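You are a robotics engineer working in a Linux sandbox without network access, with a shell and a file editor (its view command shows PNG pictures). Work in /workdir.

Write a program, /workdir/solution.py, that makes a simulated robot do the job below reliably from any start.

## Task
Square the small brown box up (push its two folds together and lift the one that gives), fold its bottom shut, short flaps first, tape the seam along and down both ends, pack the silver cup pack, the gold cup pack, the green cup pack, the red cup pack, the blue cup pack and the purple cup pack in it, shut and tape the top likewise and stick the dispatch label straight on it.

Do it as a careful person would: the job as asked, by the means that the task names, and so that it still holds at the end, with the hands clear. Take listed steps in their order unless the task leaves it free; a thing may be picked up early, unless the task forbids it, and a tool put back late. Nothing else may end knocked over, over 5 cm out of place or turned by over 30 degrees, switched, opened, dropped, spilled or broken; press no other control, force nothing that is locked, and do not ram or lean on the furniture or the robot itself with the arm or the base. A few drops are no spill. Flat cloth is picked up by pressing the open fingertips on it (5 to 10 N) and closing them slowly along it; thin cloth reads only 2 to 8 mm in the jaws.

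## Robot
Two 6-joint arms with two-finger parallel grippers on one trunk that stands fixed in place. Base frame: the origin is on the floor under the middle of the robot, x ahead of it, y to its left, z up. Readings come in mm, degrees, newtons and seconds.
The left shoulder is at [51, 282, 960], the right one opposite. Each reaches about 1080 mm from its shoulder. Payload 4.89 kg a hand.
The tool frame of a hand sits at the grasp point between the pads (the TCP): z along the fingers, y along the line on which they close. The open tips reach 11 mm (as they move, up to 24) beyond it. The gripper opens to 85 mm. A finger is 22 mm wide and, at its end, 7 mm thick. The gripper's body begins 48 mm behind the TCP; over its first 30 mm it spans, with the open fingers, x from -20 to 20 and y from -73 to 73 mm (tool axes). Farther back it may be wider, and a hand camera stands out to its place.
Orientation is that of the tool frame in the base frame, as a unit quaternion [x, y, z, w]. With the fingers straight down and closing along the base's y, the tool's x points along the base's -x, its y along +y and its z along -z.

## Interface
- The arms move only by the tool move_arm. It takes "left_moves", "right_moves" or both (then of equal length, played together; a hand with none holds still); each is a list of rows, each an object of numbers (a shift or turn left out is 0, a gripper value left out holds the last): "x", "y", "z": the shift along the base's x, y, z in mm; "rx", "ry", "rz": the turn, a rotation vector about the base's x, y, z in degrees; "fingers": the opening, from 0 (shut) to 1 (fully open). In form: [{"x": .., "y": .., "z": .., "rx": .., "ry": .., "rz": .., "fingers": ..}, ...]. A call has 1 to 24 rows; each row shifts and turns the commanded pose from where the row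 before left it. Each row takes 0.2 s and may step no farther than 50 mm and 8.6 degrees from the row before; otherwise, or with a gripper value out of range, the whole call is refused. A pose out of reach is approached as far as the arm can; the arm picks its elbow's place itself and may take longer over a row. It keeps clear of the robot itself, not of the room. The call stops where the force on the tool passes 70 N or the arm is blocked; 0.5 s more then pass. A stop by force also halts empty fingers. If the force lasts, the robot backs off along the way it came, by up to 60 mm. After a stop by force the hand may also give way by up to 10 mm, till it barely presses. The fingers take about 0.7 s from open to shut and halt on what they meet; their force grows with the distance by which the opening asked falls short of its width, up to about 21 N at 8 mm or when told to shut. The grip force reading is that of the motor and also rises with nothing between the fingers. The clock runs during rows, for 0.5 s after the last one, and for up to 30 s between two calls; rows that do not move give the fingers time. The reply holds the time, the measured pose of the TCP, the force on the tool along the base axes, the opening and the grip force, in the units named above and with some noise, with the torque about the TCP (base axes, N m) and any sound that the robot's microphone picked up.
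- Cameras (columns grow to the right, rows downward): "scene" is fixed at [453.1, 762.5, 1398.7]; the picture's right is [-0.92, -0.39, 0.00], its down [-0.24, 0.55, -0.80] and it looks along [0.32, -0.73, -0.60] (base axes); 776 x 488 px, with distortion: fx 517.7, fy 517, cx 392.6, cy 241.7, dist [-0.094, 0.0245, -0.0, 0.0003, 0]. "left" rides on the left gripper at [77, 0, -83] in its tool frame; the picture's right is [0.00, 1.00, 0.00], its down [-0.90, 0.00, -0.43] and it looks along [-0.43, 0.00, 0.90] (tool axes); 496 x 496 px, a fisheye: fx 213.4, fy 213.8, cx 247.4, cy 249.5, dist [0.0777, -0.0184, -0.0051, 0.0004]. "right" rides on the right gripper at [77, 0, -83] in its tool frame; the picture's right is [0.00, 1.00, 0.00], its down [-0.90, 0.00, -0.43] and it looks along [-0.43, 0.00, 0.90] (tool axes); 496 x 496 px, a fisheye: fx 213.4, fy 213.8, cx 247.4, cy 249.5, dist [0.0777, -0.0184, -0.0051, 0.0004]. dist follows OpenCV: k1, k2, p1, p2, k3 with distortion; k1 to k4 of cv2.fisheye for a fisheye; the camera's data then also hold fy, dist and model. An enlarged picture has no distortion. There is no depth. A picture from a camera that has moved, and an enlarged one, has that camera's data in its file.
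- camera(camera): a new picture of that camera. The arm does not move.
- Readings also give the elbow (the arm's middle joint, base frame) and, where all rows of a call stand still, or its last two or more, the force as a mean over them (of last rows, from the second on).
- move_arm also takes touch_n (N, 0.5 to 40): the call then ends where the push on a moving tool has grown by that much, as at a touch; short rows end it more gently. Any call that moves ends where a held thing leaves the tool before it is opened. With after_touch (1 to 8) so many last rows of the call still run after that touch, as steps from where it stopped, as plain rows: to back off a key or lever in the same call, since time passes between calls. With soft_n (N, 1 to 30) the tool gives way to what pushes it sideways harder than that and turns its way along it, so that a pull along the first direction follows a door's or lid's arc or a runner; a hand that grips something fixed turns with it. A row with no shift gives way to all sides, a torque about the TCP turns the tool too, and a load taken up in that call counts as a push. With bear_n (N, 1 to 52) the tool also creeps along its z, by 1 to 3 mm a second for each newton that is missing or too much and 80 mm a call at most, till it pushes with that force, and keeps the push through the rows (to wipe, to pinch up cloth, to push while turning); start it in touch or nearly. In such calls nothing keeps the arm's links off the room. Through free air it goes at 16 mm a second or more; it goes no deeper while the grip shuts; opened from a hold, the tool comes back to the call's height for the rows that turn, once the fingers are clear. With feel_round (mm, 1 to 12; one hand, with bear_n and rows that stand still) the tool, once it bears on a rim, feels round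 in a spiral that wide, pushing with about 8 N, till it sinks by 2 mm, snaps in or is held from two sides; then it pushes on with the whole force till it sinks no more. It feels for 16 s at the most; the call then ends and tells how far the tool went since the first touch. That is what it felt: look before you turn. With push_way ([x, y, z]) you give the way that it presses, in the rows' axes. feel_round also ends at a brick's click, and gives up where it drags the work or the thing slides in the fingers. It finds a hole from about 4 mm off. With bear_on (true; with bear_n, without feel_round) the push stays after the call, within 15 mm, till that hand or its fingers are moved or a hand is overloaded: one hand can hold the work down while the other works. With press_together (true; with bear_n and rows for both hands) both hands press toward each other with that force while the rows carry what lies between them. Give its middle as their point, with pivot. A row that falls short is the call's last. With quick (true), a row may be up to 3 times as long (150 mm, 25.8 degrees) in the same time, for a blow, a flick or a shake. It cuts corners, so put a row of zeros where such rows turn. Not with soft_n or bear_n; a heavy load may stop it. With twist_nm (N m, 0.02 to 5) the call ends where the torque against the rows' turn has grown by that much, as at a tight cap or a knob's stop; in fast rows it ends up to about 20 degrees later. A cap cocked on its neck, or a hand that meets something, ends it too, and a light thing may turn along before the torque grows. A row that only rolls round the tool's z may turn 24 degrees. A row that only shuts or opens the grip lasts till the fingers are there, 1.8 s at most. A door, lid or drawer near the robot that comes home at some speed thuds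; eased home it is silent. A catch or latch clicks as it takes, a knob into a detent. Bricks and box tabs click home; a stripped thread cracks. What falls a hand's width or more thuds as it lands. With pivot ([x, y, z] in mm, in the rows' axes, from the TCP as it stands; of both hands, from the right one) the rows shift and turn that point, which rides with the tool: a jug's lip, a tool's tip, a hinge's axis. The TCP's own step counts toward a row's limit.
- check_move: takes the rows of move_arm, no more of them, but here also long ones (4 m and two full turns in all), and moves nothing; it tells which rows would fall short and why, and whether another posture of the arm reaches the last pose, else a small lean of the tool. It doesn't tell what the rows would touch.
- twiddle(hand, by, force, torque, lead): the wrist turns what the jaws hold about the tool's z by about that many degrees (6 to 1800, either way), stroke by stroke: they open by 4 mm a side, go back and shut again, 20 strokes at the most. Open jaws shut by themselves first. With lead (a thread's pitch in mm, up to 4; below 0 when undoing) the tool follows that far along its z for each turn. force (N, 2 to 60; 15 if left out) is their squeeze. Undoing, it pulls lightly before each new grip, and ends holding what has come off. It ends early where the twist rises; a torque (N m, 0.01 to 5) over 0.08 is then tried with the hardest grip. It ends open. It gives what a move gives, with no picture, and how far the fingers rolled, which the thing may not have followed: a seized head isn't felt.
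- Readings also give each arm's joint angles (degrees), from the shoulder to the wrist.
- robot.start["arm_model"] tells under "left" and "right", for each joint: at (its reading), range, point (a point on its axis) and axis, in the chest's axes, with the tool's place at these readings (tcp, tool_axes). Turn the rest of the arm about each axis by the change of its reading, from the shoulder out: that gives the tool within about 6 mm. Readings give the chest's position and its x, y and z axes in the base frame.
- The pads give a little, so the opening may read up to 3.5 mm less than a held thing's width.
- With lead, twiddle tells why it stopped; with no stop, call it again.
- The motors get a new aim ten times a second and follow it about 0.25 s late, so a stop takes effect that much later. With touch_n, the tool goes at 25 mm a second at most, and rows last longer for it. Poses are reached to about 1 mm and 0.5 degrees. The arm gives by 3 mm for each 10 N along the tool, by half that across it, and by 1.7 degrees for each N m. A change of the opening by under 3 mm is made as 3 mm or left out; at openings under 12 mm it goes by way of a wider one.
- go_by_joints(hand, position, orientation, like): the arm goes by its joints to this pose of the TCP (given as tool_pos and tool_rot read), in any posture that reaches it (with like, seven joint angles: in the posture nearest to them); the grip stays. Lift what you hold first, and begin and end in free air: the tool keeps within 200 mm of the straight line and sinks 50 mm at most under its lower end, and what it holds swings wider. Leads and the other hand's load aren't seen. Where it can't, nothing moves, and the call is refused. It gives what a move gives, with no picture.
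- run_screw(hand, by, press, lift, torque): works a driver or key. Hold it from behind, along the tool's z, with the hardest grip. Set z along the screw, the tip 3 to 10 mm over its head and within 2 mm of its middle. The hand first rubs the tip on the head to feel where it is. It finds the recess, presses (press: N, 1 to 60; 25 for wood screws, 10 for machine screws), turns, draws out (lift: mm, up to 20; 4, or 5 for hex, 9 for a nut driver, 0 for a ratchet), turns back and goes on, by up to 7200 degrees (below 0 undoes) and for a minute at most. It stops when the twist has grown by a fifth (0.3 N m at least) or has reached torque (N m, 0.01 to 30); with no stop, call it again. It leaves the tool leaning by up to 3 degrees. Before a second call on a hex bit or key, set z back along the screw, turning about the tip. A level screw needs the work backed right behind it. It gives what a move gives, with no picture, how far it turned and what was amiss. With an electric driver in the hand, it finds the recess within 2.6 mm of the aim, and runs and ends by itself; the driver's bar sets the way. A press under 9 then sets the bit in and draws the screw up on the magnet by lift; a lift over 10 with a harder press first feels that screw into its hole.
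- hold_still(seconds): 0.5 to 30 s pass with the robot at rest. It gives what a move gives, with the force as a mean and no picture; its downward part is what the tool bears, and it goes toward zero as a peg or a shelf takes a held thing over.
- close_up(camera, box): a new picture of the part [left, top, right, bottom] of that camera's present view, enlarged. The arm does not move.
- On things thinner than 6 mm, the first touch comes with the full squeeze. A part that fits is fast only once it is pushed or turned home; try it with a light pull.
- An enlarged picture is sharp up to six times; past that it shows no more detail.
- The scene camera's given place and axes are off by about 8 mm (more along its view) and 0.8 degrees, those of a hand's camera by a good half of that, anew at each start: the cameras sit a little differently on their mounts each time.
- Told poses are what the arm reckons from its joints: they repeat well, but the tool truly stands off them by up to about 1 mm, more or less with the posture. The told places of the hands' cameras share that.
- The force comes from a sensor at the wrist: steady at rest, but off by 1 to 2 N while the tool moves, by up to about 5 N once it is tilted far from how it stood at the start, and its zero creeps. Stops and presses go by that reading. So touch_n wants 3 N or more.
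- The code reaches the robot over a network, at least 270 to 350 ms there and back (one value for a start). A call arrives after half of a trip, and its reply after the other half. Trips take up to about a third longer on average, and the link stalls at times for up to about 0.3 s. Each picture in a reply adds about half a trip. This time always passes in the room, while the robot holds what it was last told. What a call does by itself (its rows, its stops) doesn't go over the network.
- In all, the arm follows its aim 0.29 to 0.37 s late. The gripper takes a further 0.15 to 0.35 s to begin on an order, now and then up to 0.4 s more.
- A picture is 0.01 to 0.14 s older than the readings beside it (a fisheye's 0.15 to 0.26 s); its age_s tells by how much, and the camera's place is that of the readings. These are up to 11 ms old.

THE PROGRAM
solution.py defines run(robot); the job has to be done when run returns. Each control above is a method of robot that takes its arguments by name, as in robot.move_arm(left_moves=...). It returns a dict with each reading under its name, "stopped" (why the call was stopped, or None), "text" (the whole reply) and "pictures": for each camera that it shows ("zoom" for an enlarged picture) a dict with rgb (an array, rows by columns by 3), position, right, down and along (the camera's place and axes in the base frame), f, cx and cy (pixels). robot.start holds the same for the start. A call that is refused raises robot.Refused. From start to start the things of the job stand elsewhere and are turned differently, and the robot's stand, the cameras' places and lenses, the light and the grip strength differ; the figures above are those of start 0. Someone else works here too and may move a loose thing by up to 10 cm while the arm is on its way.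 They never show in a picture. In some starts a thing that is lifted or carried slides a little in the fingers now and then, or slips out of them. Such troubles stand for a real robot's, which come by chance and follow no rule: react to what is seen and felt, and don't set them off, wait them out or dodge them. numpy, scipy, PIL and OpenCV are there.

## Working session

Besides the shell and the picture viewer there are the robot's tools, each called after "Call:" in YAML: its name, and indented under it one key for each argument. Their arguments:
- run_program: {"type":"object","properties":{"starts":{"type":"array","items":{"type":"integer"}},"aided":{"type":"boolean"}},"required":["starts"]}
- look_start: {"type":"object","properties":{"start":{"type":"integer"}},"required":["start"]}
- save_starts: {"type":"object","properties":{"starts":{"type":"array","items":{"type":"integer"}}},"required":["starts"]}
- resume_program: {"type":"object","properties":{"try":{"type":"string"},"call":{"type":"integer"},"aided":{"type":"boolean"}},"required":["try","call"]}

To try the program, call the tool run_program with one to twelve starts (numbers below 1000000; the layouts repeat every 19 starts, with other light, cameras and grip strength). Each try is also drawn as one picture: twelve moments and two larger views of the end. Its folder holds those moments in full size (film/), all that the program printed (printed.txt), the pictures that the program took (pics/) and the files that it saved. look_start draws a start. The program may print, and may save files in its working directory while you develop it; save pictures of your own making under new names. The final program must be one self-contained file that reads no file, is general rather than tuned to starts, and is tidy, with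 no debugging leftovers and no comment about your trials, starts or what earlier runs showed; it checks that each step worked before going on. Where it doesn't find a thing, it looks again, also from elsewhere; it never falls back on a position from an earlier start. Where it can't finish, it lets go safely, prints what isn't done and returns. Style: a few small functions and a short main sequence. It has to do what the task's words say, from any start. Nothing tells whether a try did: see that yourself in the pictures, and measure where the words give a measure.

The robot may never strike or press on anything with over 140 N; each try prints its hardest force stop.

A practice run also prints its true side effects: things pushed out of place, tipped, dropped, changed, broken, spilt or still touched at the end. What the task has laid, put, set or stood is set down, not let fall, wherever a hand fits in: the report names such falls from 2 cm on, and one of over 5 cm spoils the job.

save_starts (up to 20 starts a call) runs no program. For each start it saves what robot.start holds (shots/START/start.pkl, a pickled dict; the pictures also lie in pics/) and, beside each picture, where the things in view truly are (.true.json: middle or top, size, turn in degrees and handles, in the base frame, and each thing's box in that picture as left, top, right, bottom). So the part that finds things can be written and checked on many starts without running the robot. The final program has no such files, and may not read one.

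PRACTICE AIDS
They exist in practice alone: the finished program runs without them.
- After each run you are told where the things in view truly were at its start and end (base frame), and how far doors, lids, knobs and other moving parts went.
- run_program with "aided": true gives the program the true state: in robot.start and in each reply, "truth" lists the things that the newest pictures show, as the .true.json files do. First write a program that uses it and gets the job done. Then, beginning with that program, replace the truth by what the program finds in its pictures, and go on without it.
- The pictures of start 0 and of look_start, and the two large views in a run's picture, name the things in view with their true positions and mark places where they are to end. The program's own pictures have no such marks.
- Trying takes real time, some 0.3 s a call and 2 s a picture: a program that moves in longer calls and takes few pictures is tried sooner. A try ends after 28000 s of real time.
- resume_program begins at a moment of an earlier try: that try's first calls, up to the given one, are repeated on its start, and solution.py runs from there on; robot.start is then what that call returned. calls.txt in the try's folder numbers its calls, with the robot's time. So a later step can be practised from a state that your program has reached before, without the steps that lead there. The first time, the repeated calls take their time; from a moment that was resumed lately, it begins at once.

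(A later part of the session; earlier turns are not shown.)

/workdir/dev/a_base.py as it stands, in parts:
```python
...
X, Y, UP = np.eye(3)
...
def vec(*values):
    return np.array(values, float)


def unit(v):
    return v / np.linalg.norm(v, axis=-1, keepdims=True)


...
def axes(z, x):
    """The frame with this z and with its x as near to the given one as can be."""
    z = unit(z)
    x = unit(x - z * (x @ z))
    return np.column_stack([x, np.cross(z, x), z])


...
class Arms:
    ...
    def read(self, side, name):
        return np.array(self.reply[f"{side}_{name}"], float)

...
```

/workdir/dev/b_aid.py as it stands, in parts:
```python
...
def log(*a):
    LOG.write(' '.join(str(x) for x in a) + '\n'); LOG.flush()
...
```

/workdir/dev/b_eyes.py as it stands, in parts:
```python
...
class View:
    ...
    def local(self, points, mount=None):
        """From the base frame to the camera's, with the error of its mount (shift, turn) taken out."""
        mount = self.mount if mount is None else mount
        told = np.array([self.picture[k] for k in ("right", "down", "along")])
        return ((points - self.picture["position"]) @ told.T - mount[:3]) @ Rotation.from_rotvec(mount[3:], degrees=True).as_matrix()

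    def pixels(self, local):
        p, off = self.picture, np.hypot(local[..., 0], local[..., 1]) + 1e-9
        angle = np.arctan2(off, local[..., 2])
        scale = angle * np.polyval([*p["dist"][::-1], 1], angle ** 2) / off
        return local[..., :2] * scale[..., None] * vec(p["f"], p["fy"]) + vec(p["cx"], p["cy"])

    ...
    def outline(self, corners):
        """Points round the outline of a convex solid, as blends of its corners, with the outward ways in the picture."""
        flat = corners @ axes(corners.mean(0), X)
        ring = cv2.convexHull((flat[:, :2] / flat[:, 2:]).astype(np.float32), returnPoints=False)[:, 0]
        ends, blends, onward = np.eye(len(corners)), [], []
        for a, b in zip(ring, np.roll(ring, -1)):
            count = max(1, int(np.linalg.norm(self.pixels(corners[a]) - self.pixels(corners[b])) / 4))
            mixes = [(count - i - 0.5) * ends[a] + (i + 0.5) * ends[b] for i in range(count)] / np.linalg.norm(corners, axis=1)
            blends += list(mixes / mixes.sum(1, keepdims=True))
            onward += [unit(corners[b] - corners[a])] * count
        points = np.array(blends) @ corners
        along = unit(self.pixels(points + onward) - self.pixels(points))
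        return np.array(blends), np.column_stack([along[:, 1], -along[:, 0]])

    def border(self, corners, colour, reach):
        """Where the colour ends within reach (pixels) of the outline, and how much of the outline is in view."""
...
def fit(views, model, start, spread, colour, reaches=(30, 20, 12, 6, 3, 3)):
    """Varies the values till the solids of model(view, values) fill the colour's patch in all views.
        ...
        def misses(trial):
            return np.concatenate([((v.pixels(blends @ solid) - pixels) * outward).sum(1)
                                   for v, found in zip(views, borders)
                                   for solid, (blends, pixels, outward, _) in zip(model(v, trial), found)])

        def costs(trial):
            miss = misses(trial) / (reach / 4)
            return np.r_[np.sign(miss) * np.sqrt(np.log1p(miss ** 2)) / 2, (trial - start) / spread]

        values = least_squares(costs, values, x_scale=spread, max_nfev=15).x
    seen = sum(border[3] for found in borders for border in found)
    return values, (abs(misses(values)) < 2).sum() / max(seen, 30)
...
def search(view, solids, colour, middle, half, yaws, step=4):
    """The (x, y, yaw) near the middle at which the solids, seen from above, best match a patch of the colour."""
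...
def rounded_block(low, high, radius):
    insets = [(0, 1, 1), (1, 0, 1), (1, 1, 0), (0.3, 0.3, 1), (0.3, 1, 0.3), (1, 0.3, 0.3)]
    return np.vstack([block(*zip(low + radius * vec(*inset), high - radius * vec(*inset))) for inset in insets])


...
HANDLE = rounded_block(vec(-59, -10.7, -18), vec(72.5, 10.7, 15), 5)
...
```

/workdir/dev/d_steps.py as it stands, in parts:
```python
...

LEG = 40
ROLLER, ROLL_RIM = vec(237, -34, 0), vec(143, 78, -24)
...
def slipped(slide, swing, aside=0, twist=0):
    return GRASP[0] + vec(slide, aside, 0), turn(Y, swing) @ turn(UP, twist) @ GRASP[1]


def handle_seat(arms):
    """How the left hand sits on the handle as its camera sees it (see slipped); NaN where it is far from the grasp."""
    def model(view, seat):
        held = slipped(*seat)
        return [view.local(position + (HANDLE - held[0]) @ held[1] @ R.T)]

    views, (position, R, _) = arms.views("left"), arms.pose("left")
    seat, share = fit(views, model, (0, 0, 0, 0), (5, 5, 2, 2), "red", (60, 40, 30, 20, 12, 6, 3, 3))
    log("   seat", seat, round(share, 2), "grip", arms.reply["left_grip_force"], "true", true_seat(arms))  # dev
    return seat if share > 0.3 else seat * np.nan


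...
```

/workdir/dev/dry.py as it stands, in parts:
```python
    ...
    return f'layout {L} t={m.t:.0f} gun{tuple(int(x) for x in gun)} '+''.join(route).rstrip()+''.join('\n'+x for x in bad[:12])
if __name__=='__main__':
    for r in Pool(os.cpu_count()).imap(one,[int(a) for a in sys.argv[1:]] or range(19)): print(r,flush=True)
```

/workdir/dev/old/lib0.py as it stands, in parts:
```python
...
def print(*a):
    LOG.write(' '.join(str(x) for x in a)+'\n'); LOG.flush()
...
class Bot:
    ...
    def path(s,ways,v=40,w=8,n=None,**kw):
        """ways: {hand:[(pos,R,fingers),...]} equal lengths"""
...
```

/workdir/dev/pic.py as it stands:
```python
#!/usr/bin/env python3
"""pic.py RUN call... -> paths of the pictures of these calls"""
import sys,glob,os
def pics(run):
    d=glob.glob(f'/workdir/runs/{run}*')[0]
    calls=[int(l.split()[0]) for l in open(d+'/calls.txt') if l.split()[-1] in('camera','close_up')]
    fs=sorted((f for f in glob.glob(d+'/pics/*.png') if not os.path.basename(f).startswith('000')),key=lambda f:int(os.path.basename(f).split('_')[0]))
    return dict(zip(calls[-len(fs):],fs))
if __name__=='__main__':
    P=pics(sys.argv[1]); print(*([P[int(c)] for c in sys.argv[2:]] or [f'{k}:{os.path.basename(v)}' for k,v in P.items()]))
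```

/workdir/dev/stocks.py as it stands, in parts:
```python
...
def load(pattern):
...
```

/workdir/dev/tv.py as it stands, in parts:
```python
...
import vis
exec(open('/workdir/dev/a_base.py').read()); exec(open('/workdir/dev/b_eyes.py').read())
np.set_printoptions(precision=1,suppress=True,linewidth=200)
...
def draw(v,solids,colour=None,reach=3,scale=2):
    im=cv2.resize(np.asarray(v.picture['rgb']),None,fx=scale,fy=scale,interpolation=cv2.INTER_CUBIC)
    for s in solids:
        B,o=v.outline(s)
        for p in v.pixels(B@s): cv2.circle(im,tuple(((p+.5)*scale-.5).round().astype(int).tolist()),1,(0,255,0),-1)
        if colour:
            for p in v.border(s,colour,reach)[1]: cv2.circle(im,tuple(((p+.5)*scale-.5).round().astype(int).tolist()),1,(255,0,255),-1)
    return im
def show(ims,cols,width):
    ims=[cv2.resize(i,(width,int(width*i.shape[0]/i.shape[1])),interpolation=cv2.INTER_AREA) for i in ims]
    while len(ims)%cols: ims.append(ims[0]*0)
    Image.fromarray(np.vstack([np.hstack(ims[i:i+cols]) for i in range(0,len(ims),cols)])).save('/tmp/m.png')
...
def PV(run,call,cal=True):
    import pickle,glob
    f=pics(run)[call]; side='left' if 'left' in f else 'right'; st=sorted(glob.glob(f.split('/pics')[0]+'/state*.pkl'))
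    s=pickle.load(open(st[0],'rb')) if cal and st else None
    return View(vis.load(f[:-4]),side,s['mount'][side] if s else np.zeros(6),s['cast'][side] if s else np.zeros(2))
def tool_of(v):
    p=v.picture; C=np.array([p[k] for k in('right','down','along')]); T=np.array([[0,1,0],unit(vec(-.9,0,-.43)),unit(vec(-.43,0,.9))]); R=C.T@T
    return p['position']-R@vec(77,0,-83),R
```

Call:
resume_program:
  try: "066_start106"
  call: 455
  aided: true

```text
start 106: the program ran to its end; ended at 981 s after 26 calls; force stops 0; side effects: cups carton back top is still touched; cups tape gun is still touched; picture: runs/068_start106/film.png
truly, at the start (base frame, mm): small brown box middle [728.0, 224.0, 742.0], turned -85.0 degrees; silver cup pack middle [700.0, -181.0, 774.0], turned -50.0 degrees; small brown box inside top [684.0, 220.0, 833.0], turned -85.0 degrees; gold cup pack middle [794.0, -181.0, 774.0], turned -104.0 degrees; green cup pack middle [787.0, -273.0, 774.0], turned -151.0 degrees; red cup pack middle [695.0, -271.0, 774.0], turned 6.0 degrees; blue cup pack middle [876.0, -214.0, 774.0], turned -175.0 degrees; purple cup pack middle [886.0, -288.0, 774.0], turned -176.0 degrees; dispatch label middle [1004.0, -177.0, 815.0], turned -69.0 degrees; small brown box left bottom flap middle [632.0, 256.0, 749.0], turned to 0.0 degrees (shut 90.0, open 0.0); small brown box front bottom flap middle [632.0, 216.0, 742.0], turned to 0.0 degrees (shut 90.0, open 0.0); small brown box left wall middle [724.0, 264.0, 749.0], turned to 2.0 degrees (shut 90.0, open 0.0); small brown box back bottom flap middle [648.0, 37.0, 752.0], turned to 0.0 degrees (shut 90.0, open 0.0); small brown box right bottom flap middle [656.0, -3.0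, 745.0], turned to -0.0 degrees (shut 90.0, open 0.0); small brown box back wall middle [744.0, 45.0, 752.0], turned to 178.0 degrees (shut 90.0, open 0.0); small brown box left top flap middle [816.0, 273.0, 749.0], turned to 0.0 degrees (shut 90.0, open 0.0)
truly, at the end (base frame, mm): small brown box middle [629.0, 203.0, 793.0], turned 39.0 degrees; dispatch label middle [1004.0, -177.0, 815.0], turned -69.0 degrees; small brown box back top flap middle [717.0, 98.0, 843.0], turned to 89.9 degrees (shut 90.0, open 0.0); red tape gun middle [875.0, 268.0, 951.0], turned -143.0 degrees; small brown box back wall middle [746.0, 62.0, 792.0], turned to 90.5 degrees (shut 90.0, open 0.0); small brown box right top flap middle [754.0, 187.0, 836.0], turned to 93.5 degrees (shut 90.0, open 0.0); small brown box front top flap middle [658.0, 168.0, 843.0], turned to 89.9 degrees (shut 90.0, open 0.0); small brown box left top flap middle [621.0, 78.0, 839.0], turned to 89.7 degrees (shut 90.0, open 0.0); small brown box right wall middle [789.0, 217.0, 792.0], turned to 89.5 degrees (shut 90.0, open 0.0); small brown box left wall middle [586.0, 49.0, 792.0], turned to 89.5 degrees (shut 90.0, open 0.0); carton leaflet middle [1080.0, 145.0, 873.0], turned -90.0 degrees; label feeder middle [1028.0, -168.0, 777.0], turned -69.0 degrees
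truly, parts that move: small brown box left bottom flap turns from 90 (shut) to 0 (open) degrees: 0 at the start, 0 to 0 on the way, 0 at the end; small brown box front bottom flap turns from 90 (shut) to 0 (open) degrees: 0 at the start, 0 to 0 on the way, 0 at the end; small brown box left wall turns from 90 (shut) to 0 (open) degrees: 2 at the start, 2 to 89.5 on the way, 89.5 at the end; small brown box back bottom flap turns from 90 (shut) to 0 (open) degrees: 0 at the start, 0 to 0 on the way, 0 at the end; small brown box right bottom flap turns from 90 (shut) to 0 (open) degrees: -0 at the start, -0 to -0 on the way, -0 at the end; small brown box back wall turns from 90 (shut) to 0 (open) degrees: 178 at the start, 90.5 to 178 on the way, 90.5 at the end; small brown box left top flap turns from 90 (shut) to 0 (open) degrees: 0 at the start, 0 to 89.8 on the way, 89.7 at the end; small brown box right top flap turns from 90 (shut) to 0 (open) degrees: 93.6 at the start, 93.5 to 93.6 on the way, 93.5 at the end
```

```bash
cd /workdir/runs; cat 068_start106/log.txt | sed 's/T#[0-9]* .*| in/ in/' | tr '\n' ' ' | sed 's/roll/\nroll/g; s/  */ /g' | cut -c1-250
```

```text
start #1 t=954 | l e[ 0.6 1.9 -1.6] F[-1.4,2.4,-2.2] w21.8 | r e[0. 0. 0.] F[0.3,0.0,0.7] w0.0 in None None | front [655.0, 223.0, 792.0] 36.0 90 
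roll (138, -14, 35) #4 t=958 | l e[ 1.8 2.1 -1.7] F[1.0,3.9,-2.0] w21.8 | r e[ 0. -0.2 0. ] F[0.2,-0.8,0.8] w0.0 torque [ 5. -4.2 0.3] in None None | front [650.0, 219.0, 792.0] 37.0 90 
roll (135, -14, 35) #7 t=961 | l e[ 0.8 1.9 -1.4] F[-0.3,3.0,-2.9] w22.6 | r e[ 0. -0.1 0. ] F[-0.2,-0.1,0.9] w0.0 torque [ 3.2 -3.6 0.9] in None None | front [646.0, 217.0, 792.0] 37.0 90 
roll (132, -14, 35) #10 t=964 | l e[ 1.2 1.8 -1.6] F[0.6,3.5,-2.6] w22.6 | r e[ 0. -0.1 0. ] F[-0.3,-0.2,0.8] w0.0 torque [ 4.2 -4.3 0.6] in None None | front [644.0, 215.0, 792.0] 38.0 90 
roll (129, -14, 35) #13 t=967 | l e[ 1.3 1.9 -1.7] F[0.9,4.4,-2.3] w22.6 | r e[ 0. -0.1 0. ] F[-0.1,-0.4,1.0] w0.0 torque [ 4.3 -4.6 0.6] in None None | front [641.0, 213.0, 792.0] 38.0 90 
roll (126, -14, 35) #16 t=971 | l e[ 1.4 1.3 -1.5] F[0.3,3.9,-2.5] w22.6 | r e[ 0. -0.1 0. ] F[0.1,-0.4,0.5] w0.0 torque [ 4.6 -4.4 0.4] in None None | front [638.0, 211.0, 792.0] 38.0 90 
roll (123, -14, 35) #19 t=974 | l e[ 0.7 1.3 -1.3] F[0.2,3.9,-2.5] w22.6 | r e[ 0. -0.2 0. ] F[-0.1,-0.5,0.9] w0.0 torque [ 3.7 -3.6 0.1] in None None | front [634.0, 208.0, 792.0] 39.0 90 
roll (120, -14, 35) #22 t=977 | l e[ 1. 1.5 -1.6] F[0.8,4.0,-2.8] w22.6 | r e[ 0. -0.1 0. ] F[-0.3,-0.2,1.0] w0.0 torque [ 4.4 -4.9 0.6] in None None | front [632.0, 207.0, 792.0] 39.0 90 
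roll (117, -14, 35) #25 t=980 | l e[ 0.9 0.8 -1.2] F[1.1,3.7,-2.8] w22.6 | r e[ 0. -0.1 0. ] F[-0.3,-0.8,0.8] w0.0 torque [ 3.6 -4. 0. ] in None None | front [629.0, 203.0, 793.0] 39.0 90 
```

```bash
cd /workdir/runs; python3 - <<'E'
import glob,re
for f in sorted(glob.glob('0[56][0-9]_*/log.txt')):
    if f[:3] not in('051','060','066'): continue
    L=open(f,errors='ignore').read().split('\n'); seqs=[]; grip=None
    for l in L:
        m=re.match(r'   feel (\S+) (\S+)',l)
        g=re.search(r'seat .* grip (\S+)',l)
        if g and not grip: grip=g[1]
        if m:
            if m[1]=='-3': seqs.append([])
            seqs[-1].append(float(m[2]))
    if any(len(s)>3 for s in seqs): print(f[:-8],grip,' | '.join(' '.join('%.1f'%x for x in s) for s in seqs))
E
```

```text
066_start1058 28.5 1.7 3.1 3.8 5.7 | 5.9 | 6.9 | 3.5 4.8 | 4.2 | 4.1
066_start106 20.3 2.3 4.3 | 2.7 6.3 | 4.1 | 1.7 3.7 4.4 | 4.5 | 3.0 2.2 2.2 2.4 1.9 1.4 2.9 2.2
066_start1092 37.5 1.1 3.2 4.8 | 0.8 0.9 0.7 0.6 1.0 3.6 7.7 | 0.6 0.6 0.1 3.0 4.1
066_start1097 26.6 1.6 3.4 4.6 | 0.5 0.3 3.1 7.3 | 2.7 4.9 | 2.6 3.4 4.2 | 4.3 | 4.9
```

```bash
cd /workdir/dev; cat > /tmp/seat.py <<'E'
from tv import *
src=open('/workdir/dev/d_steps.py').read(); exec(src[src.index('LEG = 40'):src.index('def handle_seat')])
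ims=[]
for run,ns in (('066_start1092',[133,138,141,158,163,166]),):
  for n in ns:
    if n not in pics(run): print('no',n,[k for k in pics(run) if 125<k<170]); continue
    v=PV(run,n); position,R=tool_of(v)
    def model(view, seat):
        held = slipped(*seat); return [view.local(position + (HANDLE - held[0]) @ held[1] @ R.T)]
    seat,share=fit([v],model,(0,0,0,0),(5,5,2,2),'red',(60,40,30,20,12,6,3,3)); print(n,seat,round(share,2))
    ims.append(draw(v,model(v,seat),'red',12))
show(ims,3,440)
E
./py /tmp/seat.py
```

```text
133 [-0.  0. -0.  0.] 0.2
138 [-4.9 -0.5 -0.3  0.4] 0.93
no 141 [126, 129, 133, 138, 146, 151, 154, 158, 163, 166]
158 [ 6.1 -1.5 -0.4  0.8] 0.86
163 [-4.6 -0.8 -0.6  0.5] 0.93
166 [-4.5 -0.9 -0.5  0.5] 0.93
```

View /tmp/m.png

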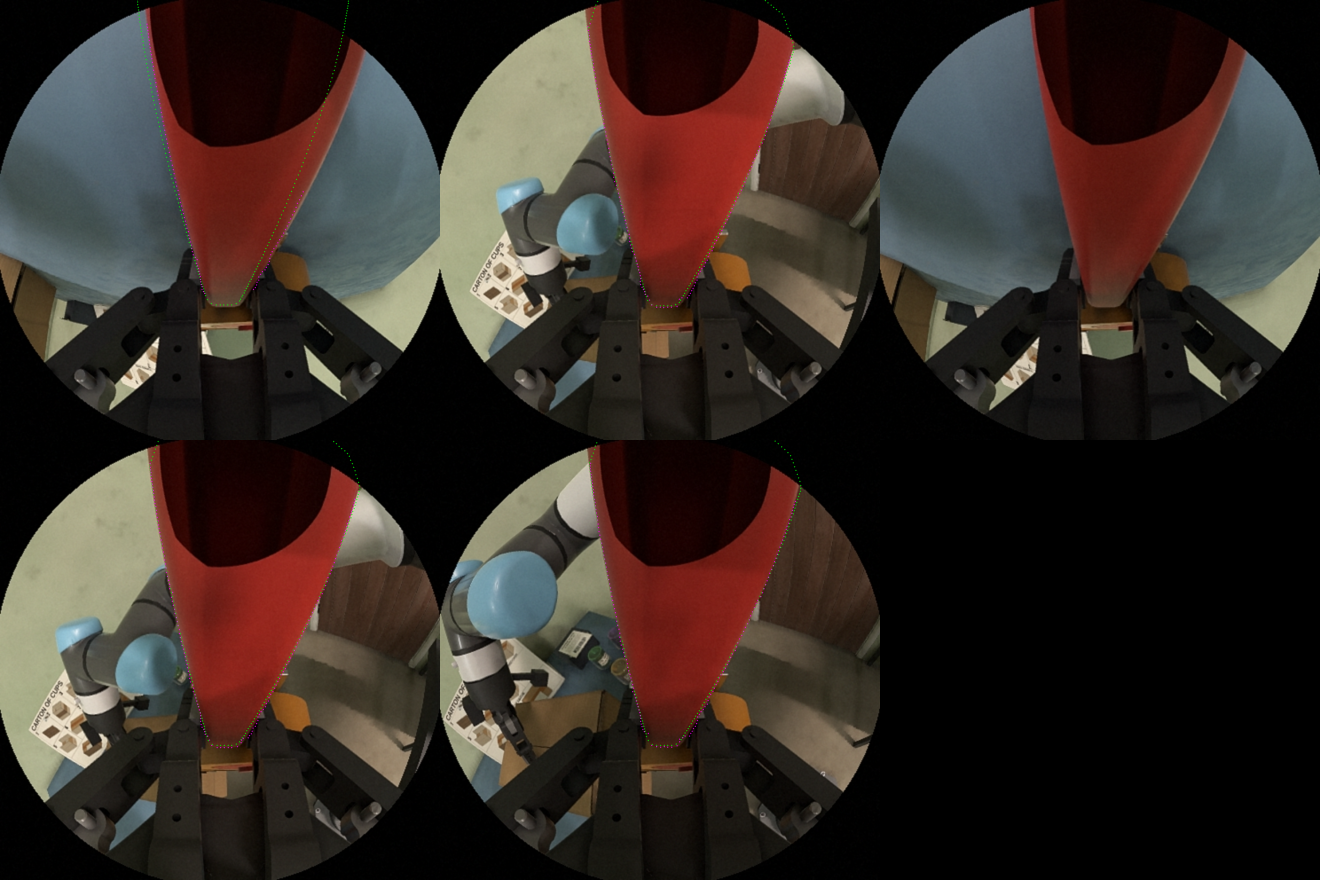

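```bash
cd /workdir/dev; cat > /tmp/seat2.py <<'E'
from tv import *
src=open('/workdir/dev/d_steps.py').read(); exec(src[src.index('LEG = 40'):src.index('def handle_seat')])
v=PV('066_start1092',158); position,R=tool_of(v); print(v.mount)
def model(view, seat):
    held = slipped(*seat); return [view.local(position + (HANDLE - held[0]) @ held[1] @ R.T)]
for seat in ([6.1,-1.5,-.4,.8],[0,0,0,0],[-4.6,-.8,-.6,.5]):
    s=model(v,seat)[0]; B,o=v.outline(s); px=v.pixels(B@s); b=v.border(s,'red',3); print(seat,len(B),px.min(0),px.max(0),len(b[0]),b[3], s[:,2].min())
E
./py /tmp/seat2.py; grep -a -h "   seat" ../runs/06[06]_*/log.txt | python3 -c "
import sys,re,numpy as np
n=bad=0
for l in sys.stdin:
    m=re.match(r'   seat \[(.*?)\] (\S+) grip \S+ true h\[(.*?)\].*swing (\S+)',l)
    if not m: continue
    s=[float(x) for x in m[1].split()]; h=[float(x) for x in m[3].split()]; n+=1
    if float(m[2])<.6 or abs(s[0]+h[0])>5 or abs(s[1]-float(m[4]))>3.5: bad+=1; print(l.rstrip()[:100]) if bad<30 else 0
print(n,bad)"
```

```text
[-2.5  3.4  9.3 -0.4  0.1  0.1]
[6.1, -1.5, -0.4, 0.8] 193 [173.  -95.4] [406.7 -54.6] 0 0 -2.4399752475388357
[0, 0, 0, 0] 254 [153.6 -62.1] [392.4 343.1] 36 156 4.066757341617853
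[-4.6, -0.8, -0.6, 0.5] 238 [169.1 -28.2] [405.6 344. ] 134 162 7.174378424786078
   seat [-0. -0. -0.  0.] 0.01 grip 27.7 true h[ 0.2 -0.2  1. ] c[ 0.7 -0.8 -0.1] swing -0.7
   seat [-4.8 -1.3 -0.2  0.6] 0.45 grip 27.8 true h[ 0.5 -0.3  1. ] c[0.5 0.1 0.2] swing -0.5
   seat [-0.2  0.6 -0.3 -0.3] 0.23 grip 28.0 true h[ 0.6  0.1 -0.1] c[ 0.9  0.4 -0.1] swing 0.0
   seat [-4.3 -1.2 -1.4 -0. ] 0.59 grip 27.4 true h[ 1.3 -0.   0.3] c[ 0.4  0.1 -0.5] swing -0.5
   seat [-4.2 -0.9 -0.  -0.1] 0.58 grip 27.3 true h[ 0.5 -0.2  0.1] c[ 0.7 -0.3 -0.5] swing -0.4
   seat [-3.9 -1.  -0.3 -0.4] 0.59 grip 27.9 true h[0.4 0.1 0.1] c[ 0.6 -0.  -0.5] swing -0.4
   seat [-3.1  0.4  1.1  0.4] 0.3 grip 27.6 true h[0.8 0.3 0.8] c[ 0.8 -0.6 -0.6] swing -0.9
   seat [-3.7 -1.  -1.6 -0.3] 0.59 grip 28.2 true h[0.  0.2 0.4] c[-0.1  0.1  0.2] swing -0.2
   seat [-4.3 -1.1 -0.4 -0.4] 0.54 grip 27.2 true h[ 0.9 -0.6  0.4] c[ 0.9 -0.3  0. ] swing -0.2
   seat [-5.1 -1.7 -1.2  0.3] 0.39 grip 27.5 true h[1.2 0.1 1.5] c[ 1.1  0.1 -0.4] swing -1.2
   seat [-7.1  1.9  2.3 -0.3] 0.25 grip 22.4 true h[-0.5 -0.8  3. ] c[-0.3 -0.9  0.6] swing -1.5
   seat [-2.3  1.  -1.6  1.1] 0.74 grip 45.2 true h[-3.3  0.8 -1.8] c[-3.  -0.3  0.4] swing 1.3
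   seat [-0.  0. -0.  0.] 0.06 grip 37.5 true h[-3.2  0.7  0.4] c[-3.5 -1.   0.1] swing -0.2
   seat [-0. -0. -0.  0.] 0.06 grip 38.1 true h[-4.1 -0.2 -0.7] c[-4.  -0.2  1.2] swing 1.1
   seat [-0.  0. -0.  0.] 0.56 grip 38.5 true h[-3.5  0.   0. ] c[-3.2 -0.3  0.4] swing 0.3
   seat [-5.6 -0.4 -0.   0.3] 0.93 grip 37.8 true h[-3.1 -0.3 -0.4] c[-2.9 -0.   0.5] swing 0.6
   seat [-4.2 -0.3  0.   1.5] 0.85 grip 37.9 true h[-4.1  1.4 -0.4] c[-3.4 -0.4  0.5] swing 0.6
   seat [-2.3 -1.3  0.3 -0.7] 0.22 grip 26.7 true h[ 1.1 -0.9 -1.2] c[ 1.2 -0.7 -0.8] swing 0.3
   seat [-3.8  1.1 -0.   1.6] 0.84 grip 26.2 true h[-1.5  2.2 -2.5] c[-0.4 -1.8  0.8] swing 2.0
   seat [ 0. -0.  0. -0.] 0.31 grip 26.7 true h[0.8 0.4 0.2] c[ 0.3 -0.  -0.4] swing -0.4
   seat [-0. -0. -0.  0.] 0.1 grip 26.8 true h[ 3.4  0.8 -0.6] c[ 3.1 -0.6 -2.8] swing -1.4
   seat [-0.4 -0.8  0.  -0.5] 0.42 grip 26.9 true h[ 1.5 -0.1 -0.9] c[ 1.7 -0.1 -0.5] swing 0.3
   seat [-0.  0. -0.  0.] 0.06 grip 27.1 true h[ 0.4  2.5 -0.3] c[ 1.5 -2.2 -1. ] swing -0.4
227 23
```

```bash
cd /workdir/dev; python3 - <<'E'
def sub(f,a,b):
    s=open(f).read(); assert s.count(a)==1,(f,a,s.count(a)); open(f,'w').write(s.replace(a,b))
sub('b_eyes.py','axes(corners.mean(0), X)','axes(unit(corners).mean(0), X)')
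sub('b_eyes.py','''        def costs(trial):
            miss = misses(trial) / (reach / 4)
            return np.r_[np.sign(miss) * np.sqrt(np.log1p(miss ** 2)) / 2, (trial - start) / spread]

        values = least_squares(costs, values, x_scale=spread, max_nfev=15).x
''','''        def costs(change):
            miss = misses(values + change) / (reach / 4)
            return np.r_[np.sign(miss) * np.sqrt(np.log1p(miss ** 2)) / 2, (values + change - start) / spread]

        values = values + least_squares(costs, 0 * values, x_scale=spread, max_nfev=15).x
''')
E
cat > /tmp/seat3.py <<'E'
from tv import *
import glob,re,pickle,os
from multiprocessing import Pool
src=open('/workdir/dev/d_steps.py').read(); exec(src[src.index('LEG = 40'):src.index('def handle_seat')])
def cases(run):
    """(call, true slide, true swing, is reference)"""
    P=pics(run); out=[]; last=None; ref=False
    L=open(f'/workdir/runs/{run}/log.txt',errors='ignore').read().split('\n')
    seats=[re.match(r'   seat \[(.*?)\] (\S+) grip \S+ true h\[(.*?)\].*swing (\S+)',l) for l in L if l.startswith('   seat')]
    refs=[L[i-1].lstrip().startswith(('T#','locate')) for i,l in enumerate(L) if l.startswith('   seat')]
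    ns=[]
    for n,f in P.items():
        if 'left' in f:
            im=np.asarray(Image.open(f).convert('RGB'),float)[150:260,225:270]
            if (np.log(im[...,0]+8)-np.log(im[...,1]+8)>0.45).mean()>0.6: ns.append(n)
    if len(ns)!=len(seats): print(run,'mismatch',len(ns),len(seats)); return []
    return [(run,n,float(m[3].split()[0]),float(m[4]),r) for n,m,r in zip(ns,seats,refs) if m]
if not os.path.exists('/tmp/seatcases.pkl'):
    pickle.dump([c for r in sorted(os.listdir('/workdir/runs')) if r[:3] in('051','060','066') and os.path.exists(f'/workdir/runs/{r}/state0.pkl') for c in cases(r)],open('/tmp/seatcases.pkl','wb'))
C=pickle.load(open('/tmp/seatcases.pkl','rb'))
def one(c):
    v=PV(c[0],c[1]); position,R=tool_of(v)
    def model(view, seat):
        held = slipped(*seat); return [view.local(position + (HANDLE - held[0]) @ held[1] @ R.T)]
    return fit([v],model,(0,0,0,0),(5,5,2,2),'red',(60,40,30,20,12,6,3,3))
if __name__=='__main__':
    R=Pool(2).map(one,C); E=[]
    for c,(s,share) in zip(C,R):
        if c[4]: ref=(c,s)
        e=(s[0]-ref[1][0]+c[2]-ref[0][2], s[1]-ref[1][1]-c[3]+ref[0][3]); E.append((*e,share))
        if share<0.55 or abs(e[0])>3.5 or abs(e[1])>2.5: print(c,s,round(share,2),np.round(e,1))
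    E=np.array(E); print(len(E),E.std(0),np.percentile(E[:,2],[0,5,50]))
E
OMP_NUM_THREADS=1 timeout 570 ./py /tmp/seat3.py
```

```text
051_start27 mismatch 12 10
051_start29 mismatch 27 22
051_start54 mismatch 12 10
051_start55 mismatch 12 10
051_start57 mismatch 12 10
051_start58 mismatch 12 10
051_start59 mismatch 12 10
051_start60 mismatch 12 10
051_start61 mismatch 17 14
051_start62 mismatch 12 10
051_start63 mismatch 12 10
051_start64 mismatch 12 10
060_start101 mismatch 12 10
060_start102 mismatch 12 10
060_start103 mismatch 12 10
060_start104 mismatch 20 16
060_start105 mismatch 12 10
060_start107 mismatch 6 5
060_start108 mismatch 12 10
060_start109 mismatch 9 7
060_start88 mismatch 6 5
060_start95 mismatch 12 10
060_start98 mismatch 12 10
066_start1008 mismatch 12 10
066_start1020 mismatch 12 10
066_start1026 mismatch 12 10
066_start1058 mismatch 12 10
066_start106 mismatch 13 10
066_start1069 mismatch 12 10
066_start1076 mismatch 16 13
066_start1081 mismatch 12 10
066_start1082 mismatch 6 5
066_start1092 mismatch 10 8
066_start1093 mismatch 12 10
066_start1097 mismatch 22 18
numpy/_core/_methods.py:222: RuntimeWarning: Degrees of freedom <= 0 for slice
  ret = _var(a, axis=axis, dtype=dtype, out=out, ddof=ddof,
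numpy/_core/_methods.py:180: RuntimeWarning: invalid value encountered in divide
  arrmean = um.true_divide(arrmean, div, out=arrmean,
numpy/_core/_methods.py:214: RuntimeWarning: invalid value encountered in scalar divide
  ret = ret.dtype.type(ret / rcount)
Traceback (most recent call last):
  File "/tmp/seat3.py", line 32, in <module>
    E=np.array(E); print(len(E),E.std(0),np.percentile(E[:,2],[0,5,50]))
                                                       ~^^^^^
IndexError: too many indices for array: array is 1-dimensional, but 2 were indexed
```

```bash
cd /workdir/dev; rm /tmp/seatcases.pkl; sed -i 's/\[150:260,225:270\]/[170:210,205:290]/; s/mean()>0.6: ns/mean()>0.75: ns/' /tmp/seat3.py; OMP_NUM_THREADS=1 timeout 570 ./py /tmp/seat3.py 2>&1 | cut -c1-130 | tail -40
```

```text
051_start57 mismatch 9 10
051_start61 mismatch 10 14
060_start109 mismatch 6 7
('051_start27', 130, -2.6, 1.2, False) [ 4.3  1.   0.3 -0.1] 0.92 [3.9 0.3]
('051_start29', 375, -1.1, 3.5, False) [2.5 7.8 0.7 0.6] 0.7 [1.  4.1]
('051_start29', 379, -1.8, 3.1, False) [ 2.3  7.8 -0.9 -0.3] 0.9 [0.1 4.5]
('051_start29', 387, -1.5, 2.5, False) [ 2.2  6.5 -0.5  0.3] 0.78 [0.3 3.8]
('051_start29', 402, 0.1, 3.9, False) [1.  7.6 0.4 0.4] 0.73 [0.6 3.4]
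('051_start29', 406, 0.0, 3.6, False) [ 0.8  7.6 -0.3  0.1] 0.85 [0.3 3.6]
('051_start29', 414, -0.2, 2.9, False) [ 0.9  6.9 -0.9 -0.2] 0.84 [0.2 3.7]
('051_start29', 433, 10.4, -9.8, False) [ -9.8 -11.9  -0.4   0.2] 0.9 [-0.  -2.7]
('051_start59', 130, -1.8, 1.1, False) [5.7 1.2 0.2 0.3] 0.9 [6.7 0.2]
('051_start59', 374, -1.0, 0.8, False) [-0.1  0.5 -1.  -0.4] 0.84 [4.  0.4]
('051_start60', 428, 0.5, 0.5, False) [-7.5  0.5 -2.1  2. ] 0.74 [-6.2  1. ]
('060_start102', 172, -2.2, 1.6, False) [ 0.5  0.6 -0.2  0.9] 0.72 [-3.8  0.5]
('060_start102', 427, -2.1, 2.4, False) [0.3 0.7 0.  1. ] 0.73 [-4.2 -0. ]
('060_start104', 139, 0.2, -0.7, False) [-6.5 -2.  -2.1 -0.8] 0.37 [-3.1 -0.2]
('060_start104', 147, 0.5, -0.5, False) [-4.3 -1.4  0.4  0.6] 0.43 [-0.6  0.2]
('060_start104', 232, 0.8, -0.9, False) [-5.  -1.8 -1.4 -0.4] 0.37 [-2.7 -0.1]
('060_start104', 488, 1.2, -1.2, False) [-4.6 -1.9 -1.5 -0.3] 0.38 [-0.   0.3]
('066_start1008', 172, -2.6, 2.5, False) [-2.1  1.9 -2.1  0.8] 0.79 [-4.3  0.4]
('066_start1008', 426, -3.3, 1.3, False) [-2.3  0.5 -1.8  1.1] 0.71 [-4.9  0.6]
('066_start1092', 138, -3.1, 1.0, False) [-4.9 -0.5 -0.3  0.4] 0.93 [-8.6 -0.2]
('066_start1092', 146, -4.1, 1.1, False) [-4.5 -0.7 -0.1  0.5] 0.85 [-9.1 -0.4]
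('066_start1092', 163, -3.5, 0.3, False) [-4.6 -0.8 -0.6  0.5] 0.93 [-10.5   0.4]
('066_start1092', 166, -3.1, 0.6, False) [-4.5 -0.9 -0.5  0.5] 0.93 [-10.  -0.]
('066_start1092', 215, -4.1, 0.6, False) [-1.4 -0.8 -0.7  1.6] 0.83 [-8.   0.1]
('066_start1097', 166, -0.2, 0.9, False) [-2.7  1.   0.9 -0.5] 0.92 [-3.5  0.7]
('066_start1097', 607, 3.3, -0.3, False) [ 0.5 -0.1 -0.2 -0.9] 0.87 [3.6 1.1]
('066_start1097', 627, 1.5, 0.3, False) [ 4.1 -0.1  0.8 -0.2] 0.89 [4.  0.1]
('066_start1097', 656, 0.4, -0.4, False) [-2.3 -1.1 -0.3  2. ] 0.83 [-3.6 -0.2]
332 [1.6 0.6 0.1] [0.4 0.7 0.9]
```

```bash
cd /workdir/dev; cat > /tmp/seat4.py <<'E'
import sys; sys.path.insert(0,'/tmp')
from seat3 import *
import itertools
G=[]; 
for c in C:
    if c[4]: G.append([c])
    elif G and G[-1][0][0]==c[0] and len(G[-1])<3: G[-1].append(c)
def part(lo): return rounded_block(vec(lo,-10.7,-18),vec(72.5,10.7,15),5)
def run(v,solid,start,spread,reaches):
    position,R=tool_of(v)
    def model(view, seat):
        held = slipped(*seat[:4]); lift=seat[4] if len(seat)>4 else 0
        return [view.local(position + (solid + lift*UP - held[0]) @ held[1] @ R.T)]
    return fit([v],model,start,spread,'red',reaches)
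RE=(60,40,30,20,12,6,3,3)
VAR={'base':(HANDLE,(5,5,2,2),0,RE),'chain':(HANDLE,(5,5,2,2),1,RE),'lift':(HANDLE,(5,5,2,2,2),0,RE),'liftchain':(HANDLE,(5,5,2,2,2),2,RE),'long':(part(-68),(5,5,2,2),0,RE),'longchain':(part(-68),(5,5,2,2),1,RE)}
def group(a):
    name,g=a; solid,spread,chain,re_=VAR[name]; out=[]; z=[0]*len(spread)
    s0,sh=run(PV(*g[0][:2]),solid,z,spread,re_)
    for c in g[1:]:
        sp=spread if chain<2 else (*spread[:4],0.2)
        s,share=run(PV(*c[:2]),solid,s0 if chain else z,sp,re_)
        out.append((c[0],c[1],s[0]-s0[0]+c[2]-g[0][2], s[1]-s0[1]-c[3]+g[0][3],min(share,sh)))
    return out
if __name__=='__main__':
  with Pool(2) as P:
    for name in sys.argv[1:]:
        R=sum(P.map(group,[(name,g) for g in G]),[]); E=np.array([r[2:] for r in R])
        print(name,len(E),'rms',np.sqrt((E[:,:2]**2).mean(0)).round(2).tolist(),'share',np.percentile(E[:,2],[0,5,50]).round(2).tolist(),[(r[0][9:],r[1],round(r[2],1).item()) for r in R if abs(r[2])>4],flush=True)
E
OMP_NUM_THREADS=1 timeout 575 ./py /tmp/seat4.py base chain lift liftchain long longchain 2>&1 | cut -c1-420
```

```text
base 138 rms [2.06, 0.82] share [0.37, 0.64, 0.86] [('59', 130, 6.7), ('59', 374, 4.0), ('1092', 138, -8.6), ('1092', 146, -9.1), ('1092', 163, -10.5), ('1092', 166, -10.0)]
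chain 138 rms [1.25, 0.82] share [0.33, 0.61, 0.86] [('59', 130, 6.0), ('1092', 146, 5.1)]
lift 138 rms [1.6, 0.8] share [0.43, 0.72, 0.87] [('27', 130, 7.9), ('59', 130, 5.4), ('1092', 138, 5.2), ('1097', 169, 4.2), ('1097', 596, 5.5), ('1097', 599, 4.2), ('1097', 624, 5.2)]
liftchain 138 rms [1.31, 0.81] share [0.56, 0.7, 0.87] [('59', 130, 5.6), ('1097', 596, 6.7), ('1097', 599, 5.1), ('1097', 627, 4.2)]
long 138 rms [4.53, 1.1] share [0.07, 0.53, 0.8] [('29', 130, 14.7), ('29', 433, 17.8), ('54', 378, 8.5), ('58', 126, 5.2), ('58', 130, -6.6), ('59', 130, 6.3), ('59', 378, 4.3), ('62', 126, 5.8), ('62', 371, 5.6), ('101', 138, 10.1), ('101', 141, 9.3), ('104', 164, -14.3), ('104', 448, -11.5), ('107', 142, -5.4), ('108', 138, 5.9), ('108', 141, 6.7), ('108', 506, 5.3), ('108', 509, 6.8), ('1020', 139, 4.5), ('1020',
longchain 138 rms [4.1, 0.82] share [0.45, 0.6, 0.8] [('27', 372, -6.8), ('54', 126, -5.7), ('54', 130, -6.0), ('54', 374, -6.8), ('54', 378, -7.0), ('58', 126, -7.3), ('58', 130, -7.1), ('58', 396, -6.3), ('59', 130, 5.8), ('62', 130, 4.5), ('62', 375, 7.4), ('101', 390, 4.8), ('101', 393, 7.0), ('104', 172, 5.7), ('104', 189, 5.4), ('107', 139, -6.7), ('107', 142, -7.1), ('108', 138, 5.7), ('108', 141, 6.4), ('108'
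```

```bash
cd /workdir/dev; python3 - <<'E'
s=open('/tmp/seat4.py').read()
s=s.replace("VAR={","VAR={'l1':(HANDLE,(5,5,2,2,1),1,RE),'l05':(HANDLE,(5,5,2,2,.5),1,RE),'l05t':(HANDLE,(3,5,2,2,.5),1,RE),'l1t':(HANDLE,(2,5,2,2,1),1,RE),")
open('/tmp/seat4.py','w').write(s)
E
OMP_NUM_THREADS=1 timeout 575 ./py /tmp/seat4.py l1 l05 l05t l1t 2>&1 | cut -c1-300; grep -a -h "   seat" ../runs/051_start29/log.txt ../runs/051_start61/log.txt | awk '{ if ($0 ~ /h\[ ?[1-9][0-9]\./) print }' | cut -c1-110
```

```text
l1 138 rms [1.31, 0.82] share [0.44, 0.71, 0.86] [('27', 130, 5.2), ('59', 130, 4.3), ('1092', 138, 4.8), ('1097', 141, 5.2)]
l05 138 rms [1.04, 0.85] share [0.41, 0.69, 0.87] [('27', 130, 4.1), ('1092', 163, -4.9)]
l05t 138 rms [1.03, 0.84] share [0.41, 0.69, 0.86] [('27', 372, -4.0), ('1097', 596, 4.4), ('1097', 599, 6.0)]
l1t 138 rms [0.84, 0.83] share [0.4, 0.68, 0.86] []
   seat [-10.  -11.5  -0.5   0.5] 0.89 grip 29.5 true h[10.4 -0.1 10.6] c[ 9.6 -0.2 -5.3] swing -9.8
   seat [-12.2  -1.3  -0.6  -0.1] 0.87 grip 30.1 true h[12.9 -0.3  2.9] c[12.4 -0.2  1.3] swing -1.0
   seat [-6.2  8.1 -3.   0.9] 0.26 grip 26.7 true h[ 61.1   0.5 -34.5] c[47.6  0.1 12.4] swing 30.4
   seat [-0.   0.3 -1.5  0.5] 0.15 grip 26.1 true h[ 56.5  -0.  -21.9] c[ 56.5   1.  -14.8] swing 4.3
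```

```bash
cd /workdir/runs; F='   cup [a-z]* \[\|   box \|low way\|   way \|heard: rip\|as much as\|feel\|^roll'; sed -n '/== STEP 5/,/== STEP 6/p' 066_start1076/log.txt | grep -a -v "$F" | grep -a -v "T#.*\(gold\|green\|red\|blue\|purple\|ftf\)" | cut -c1-120 | sed 's/| r e.* w/w/' | grep -a -v "^   slot\|^set -\?[0-3] \|stands 0.9\|stands 1.0\|cup gripped"; echo ----; sed -n '/== STEP 5/,$p' 066_start1082/log.txt | grep -a -v "   box \|low way\|   way \|as much as" | cut -c1-120 | sed 's/| r e.* w/w/' | sed -n '1,62p'
```

```text
== STEP 5 pack the cup packs #241 t=543
     T#245 silver cup pack [670.0, -156.0, 774.0] -97.0 0
     T#248 silver cup pack [670.0, -156.0, 774.0] -97.0 0
   ! #254 move_arm 570.3 heard: thud stopped in row 7 (right hand): the held thing left the tool; the commanded pose is 
   ! #255 hold_still 571.6 heard: thud, thud
   stock [] ['gold', 'green', 'red', 'blue', 'purple']
     T#272 silver cup pack [139.0, -385.0, 26.0] -19.0 90
   stray [ 925. -295.  766.] 0.61 -> [ 943. -283.  766.] 180 True 0.48
     T#275 silver cup pack [139.0, -385.0, 26.0] -19.0 90
   stray [ 901. -108.  766.] 0.47 -> [ 919. -119.  766.] 180 True 0.58
     T#278 silver cup pack [139.0, -385.0, 26.0] -19.0 90
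   stray [1018.  -18.  766.] 0.47 -> [1034.   -5.  766.] 90 True 0.52
     T#281 silver cup pack [139.0, -385.0, 26.0] -19.0 90
   stray [1004.   54.  774.] 0.45 -> [1028.   59.  766.] 280 True 0.85
     T#284 silver cup pack [139.0, -385.0, 26.0] -19.0 90
   stray way (190, 25, -8, 68.0) -191.5
   stray [658. -21. 766.] 0.43 -> [662.   8. 766.] 180 True 0.5
     T#287 silver cup pack [139.0, -385.0, 26.0] -19.0 90
   stock ['gold', 'green', 'red'] ['blue', 'purple']
     T#368 silver cup pack [139.0, -385.0, 26.0] -19.0 90
   stray [ 926. -295.  766.] 0.6 -> [ 946. -285.  766.] 180 True 0.47
     T#371 silver cup pack [139.0, -385.0, 26.0] -19.0 90
   stray [1018.  -18.  766.] 0.47 -> [1034.   -5.  766.] 90 True 0.54
     T#374 silver cup pack [139.0, -385.0, 26.0] -19.0 90
   stray [1004.   58.  774.] 0.46 -> [1028.   58.  766.] 280 True 0.89
     T#377 silver cup pack [139.0, -385.0, 26.0] -19.0 90
   stray way (190, 25, -8, 68.0) -190.2
   stray [658. -21. 766.] 0.41 -> [663.  11. 766.] 180 True 0.52
     T#380 silver cup pack [139.0, -385.0, 26.0] -19.0 90
   stray [ 608. -215.  766.] 0.38 -> [ 595. -250.  766.] 90 True 0.41
     T#383 silver cup pack [139.0, -385.0, 26.0] -19.0 90
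   stock ['gold', 'green', 'red', 'blue', 'purple'] []
     T#438 silver cup pack [139.0, -385.0, 26.0] -19.0 90
   stray [594.2 192.8 772. ] 0.62 -> [606.2 191.8 772. ] 270 True 0.68
     T#441 silver cup pack [139.0, -385.0, 26.0] -19.0 90
   stray way (270, 0, -15, 52.0) -27.9
== STEP 6 fold the top shut #442 t=956
----
== STEP 5 pack the cup packs #216 t=456
   slot [-16.   0. -43.] 360
   cup silver [609. -33. 803.] 0.91
     T#220 silver cup pack [609.0, -34.0, 774.0] -157.0 0
   cup silver [609. -33. 803.] 0.93
     T#223 silver cup pack [609.0, -34.0, 774.0] -157.0 0
cup gripped, force 3.2 #226 t=474 w47.9
set -3 #230 t=487 w47.9
   stands 1.0 [  0.7   0.2 -51.8] t0
   slot [ 12.  51. -43.] 270
   cup gold [746. -45. 803.] 0.9
     T#239 gold cup pack [745.0, -45.0, 774.0] -90.0 0
   cup gold [747. -44. 803.] 0.61
     T#242 gold cup pack [745.0, -45.0, 774.0] -90.0 0
cup gripped, force 3.9 #245 t=512 w48.3
set -2 #249 t=523 w48.3
   stands 0.94 [ -0.6   0.  -52.3] t0
   slot [ 12. -51. -43.] 90
   cup green [848. -21. 803.] 0.66
     T#258 green cup pack [847.0, -21.0, 774.0] 43.0 0
   cup green [848. -18. 803.] 0.31
     T#261 green cup pack [847.0, -21.0, 774.0] 43.0 0
     T#265 btf=1 bw=90 ftf=1 lbf=91 ltf=1 lw=90 rtf=0 | in None None | front [710.0, 223.0, 792.0] -1.0 90
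   cup green [847. -22. 803.] 0.72
   cup red [ 684. -158.  803.] 1.0
   cup blue [ 769. -122.  803.] 0.69
   cup purple [ 840. -153.  803.] 0.8
   stock ['silver', 'gold'] ['green', 'red', 'blue', 'purple']
     T#278 silver cup pack [695.0, 130.0, 778.0] -102.0 0
     T#278 green cup pack [847.0, -21.0, 774.0] 43.0 0
     T#278 red cup pack [684.0, -158.0, 774.0] -49.0 0
     T#278 blue cup pack [767.0, -121.0, 774.0] 76.0 0
     T#278 purple cup pack [840.0, -152.0, 774.0] 84.0 0
   slot [ 12. -51. -43.] 90
   cup green [848. -21. 803.] 0.67
     T#282 green cup pack [847.0, -21.0, 774.0] 43.0 0
   cup green [848. -18. 803.] 0.32
     T#285 green cup pack [847.0, -21.0, 774.0] 43.0 0
     T#289 btf=1 bw=90 ftf=1 lbf=91 ltf=1 lw=90 rtf=0 | in None None | front [710.0, 223.0, 792.0] -1.0 90
   cup green [846. -22. 803.] 0.71
   cup red [ 687. -159.  803.] 0.99
   cup blue [ 768. -122.  803.] 0.72
   cup purple [ 840. -152.  803.] 0.82
   stock ['silver', 'gold'] ['green', 'red', 'blue', 'purple']
     T#302 silver cup pack [695.0, 130.0, 778.0] -102.0 0
     T#302 green cup pack [847.0, -21.0, 774.0] 43.0 0
     T#302 red cup pack [684.0, -158.0, 774.0] -49.0 0
     T#302 blue cup pack [767.0, -121.0, 774.0] 76.0 0
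     T#302 purple cup pack [840.0, -152.0, 774.0] 84.0 0
   slot [ 12. -51. -43.] 90
   cup green [849. -20. 803.] 0.72
     T#306 green cup pack [847.0, -21.0, 774.0] 43.0 0
   cup green [848. -20. 803.] 0.49
     T#309 green cup pack [847.0, -21.0, 774.0] 43.0 0
     T#313 btf=1 bw=90 ftf=1 lbf=91 ltf=1 lw=90 rtf=0 | in None None | front [710.0, 223.0, 792.0] -1.0 90
   cup green [847. -22. 803.] 0.71
   cup red [ 686. -161.  803.] 0.99
   cup blue [ 769. -122.  803.] 0.69
   cup purple [ 840. -153.  803.] 0.82
   stock ['silver', 'gold'] ['green', 'red', 'blue', 'purple']
     T#326 silver cup pack [695.0, 130.0, 778.0] -102.0 0
     T#326 green cup pack [847.0, -21.0, 774.0] 43.0 0
```

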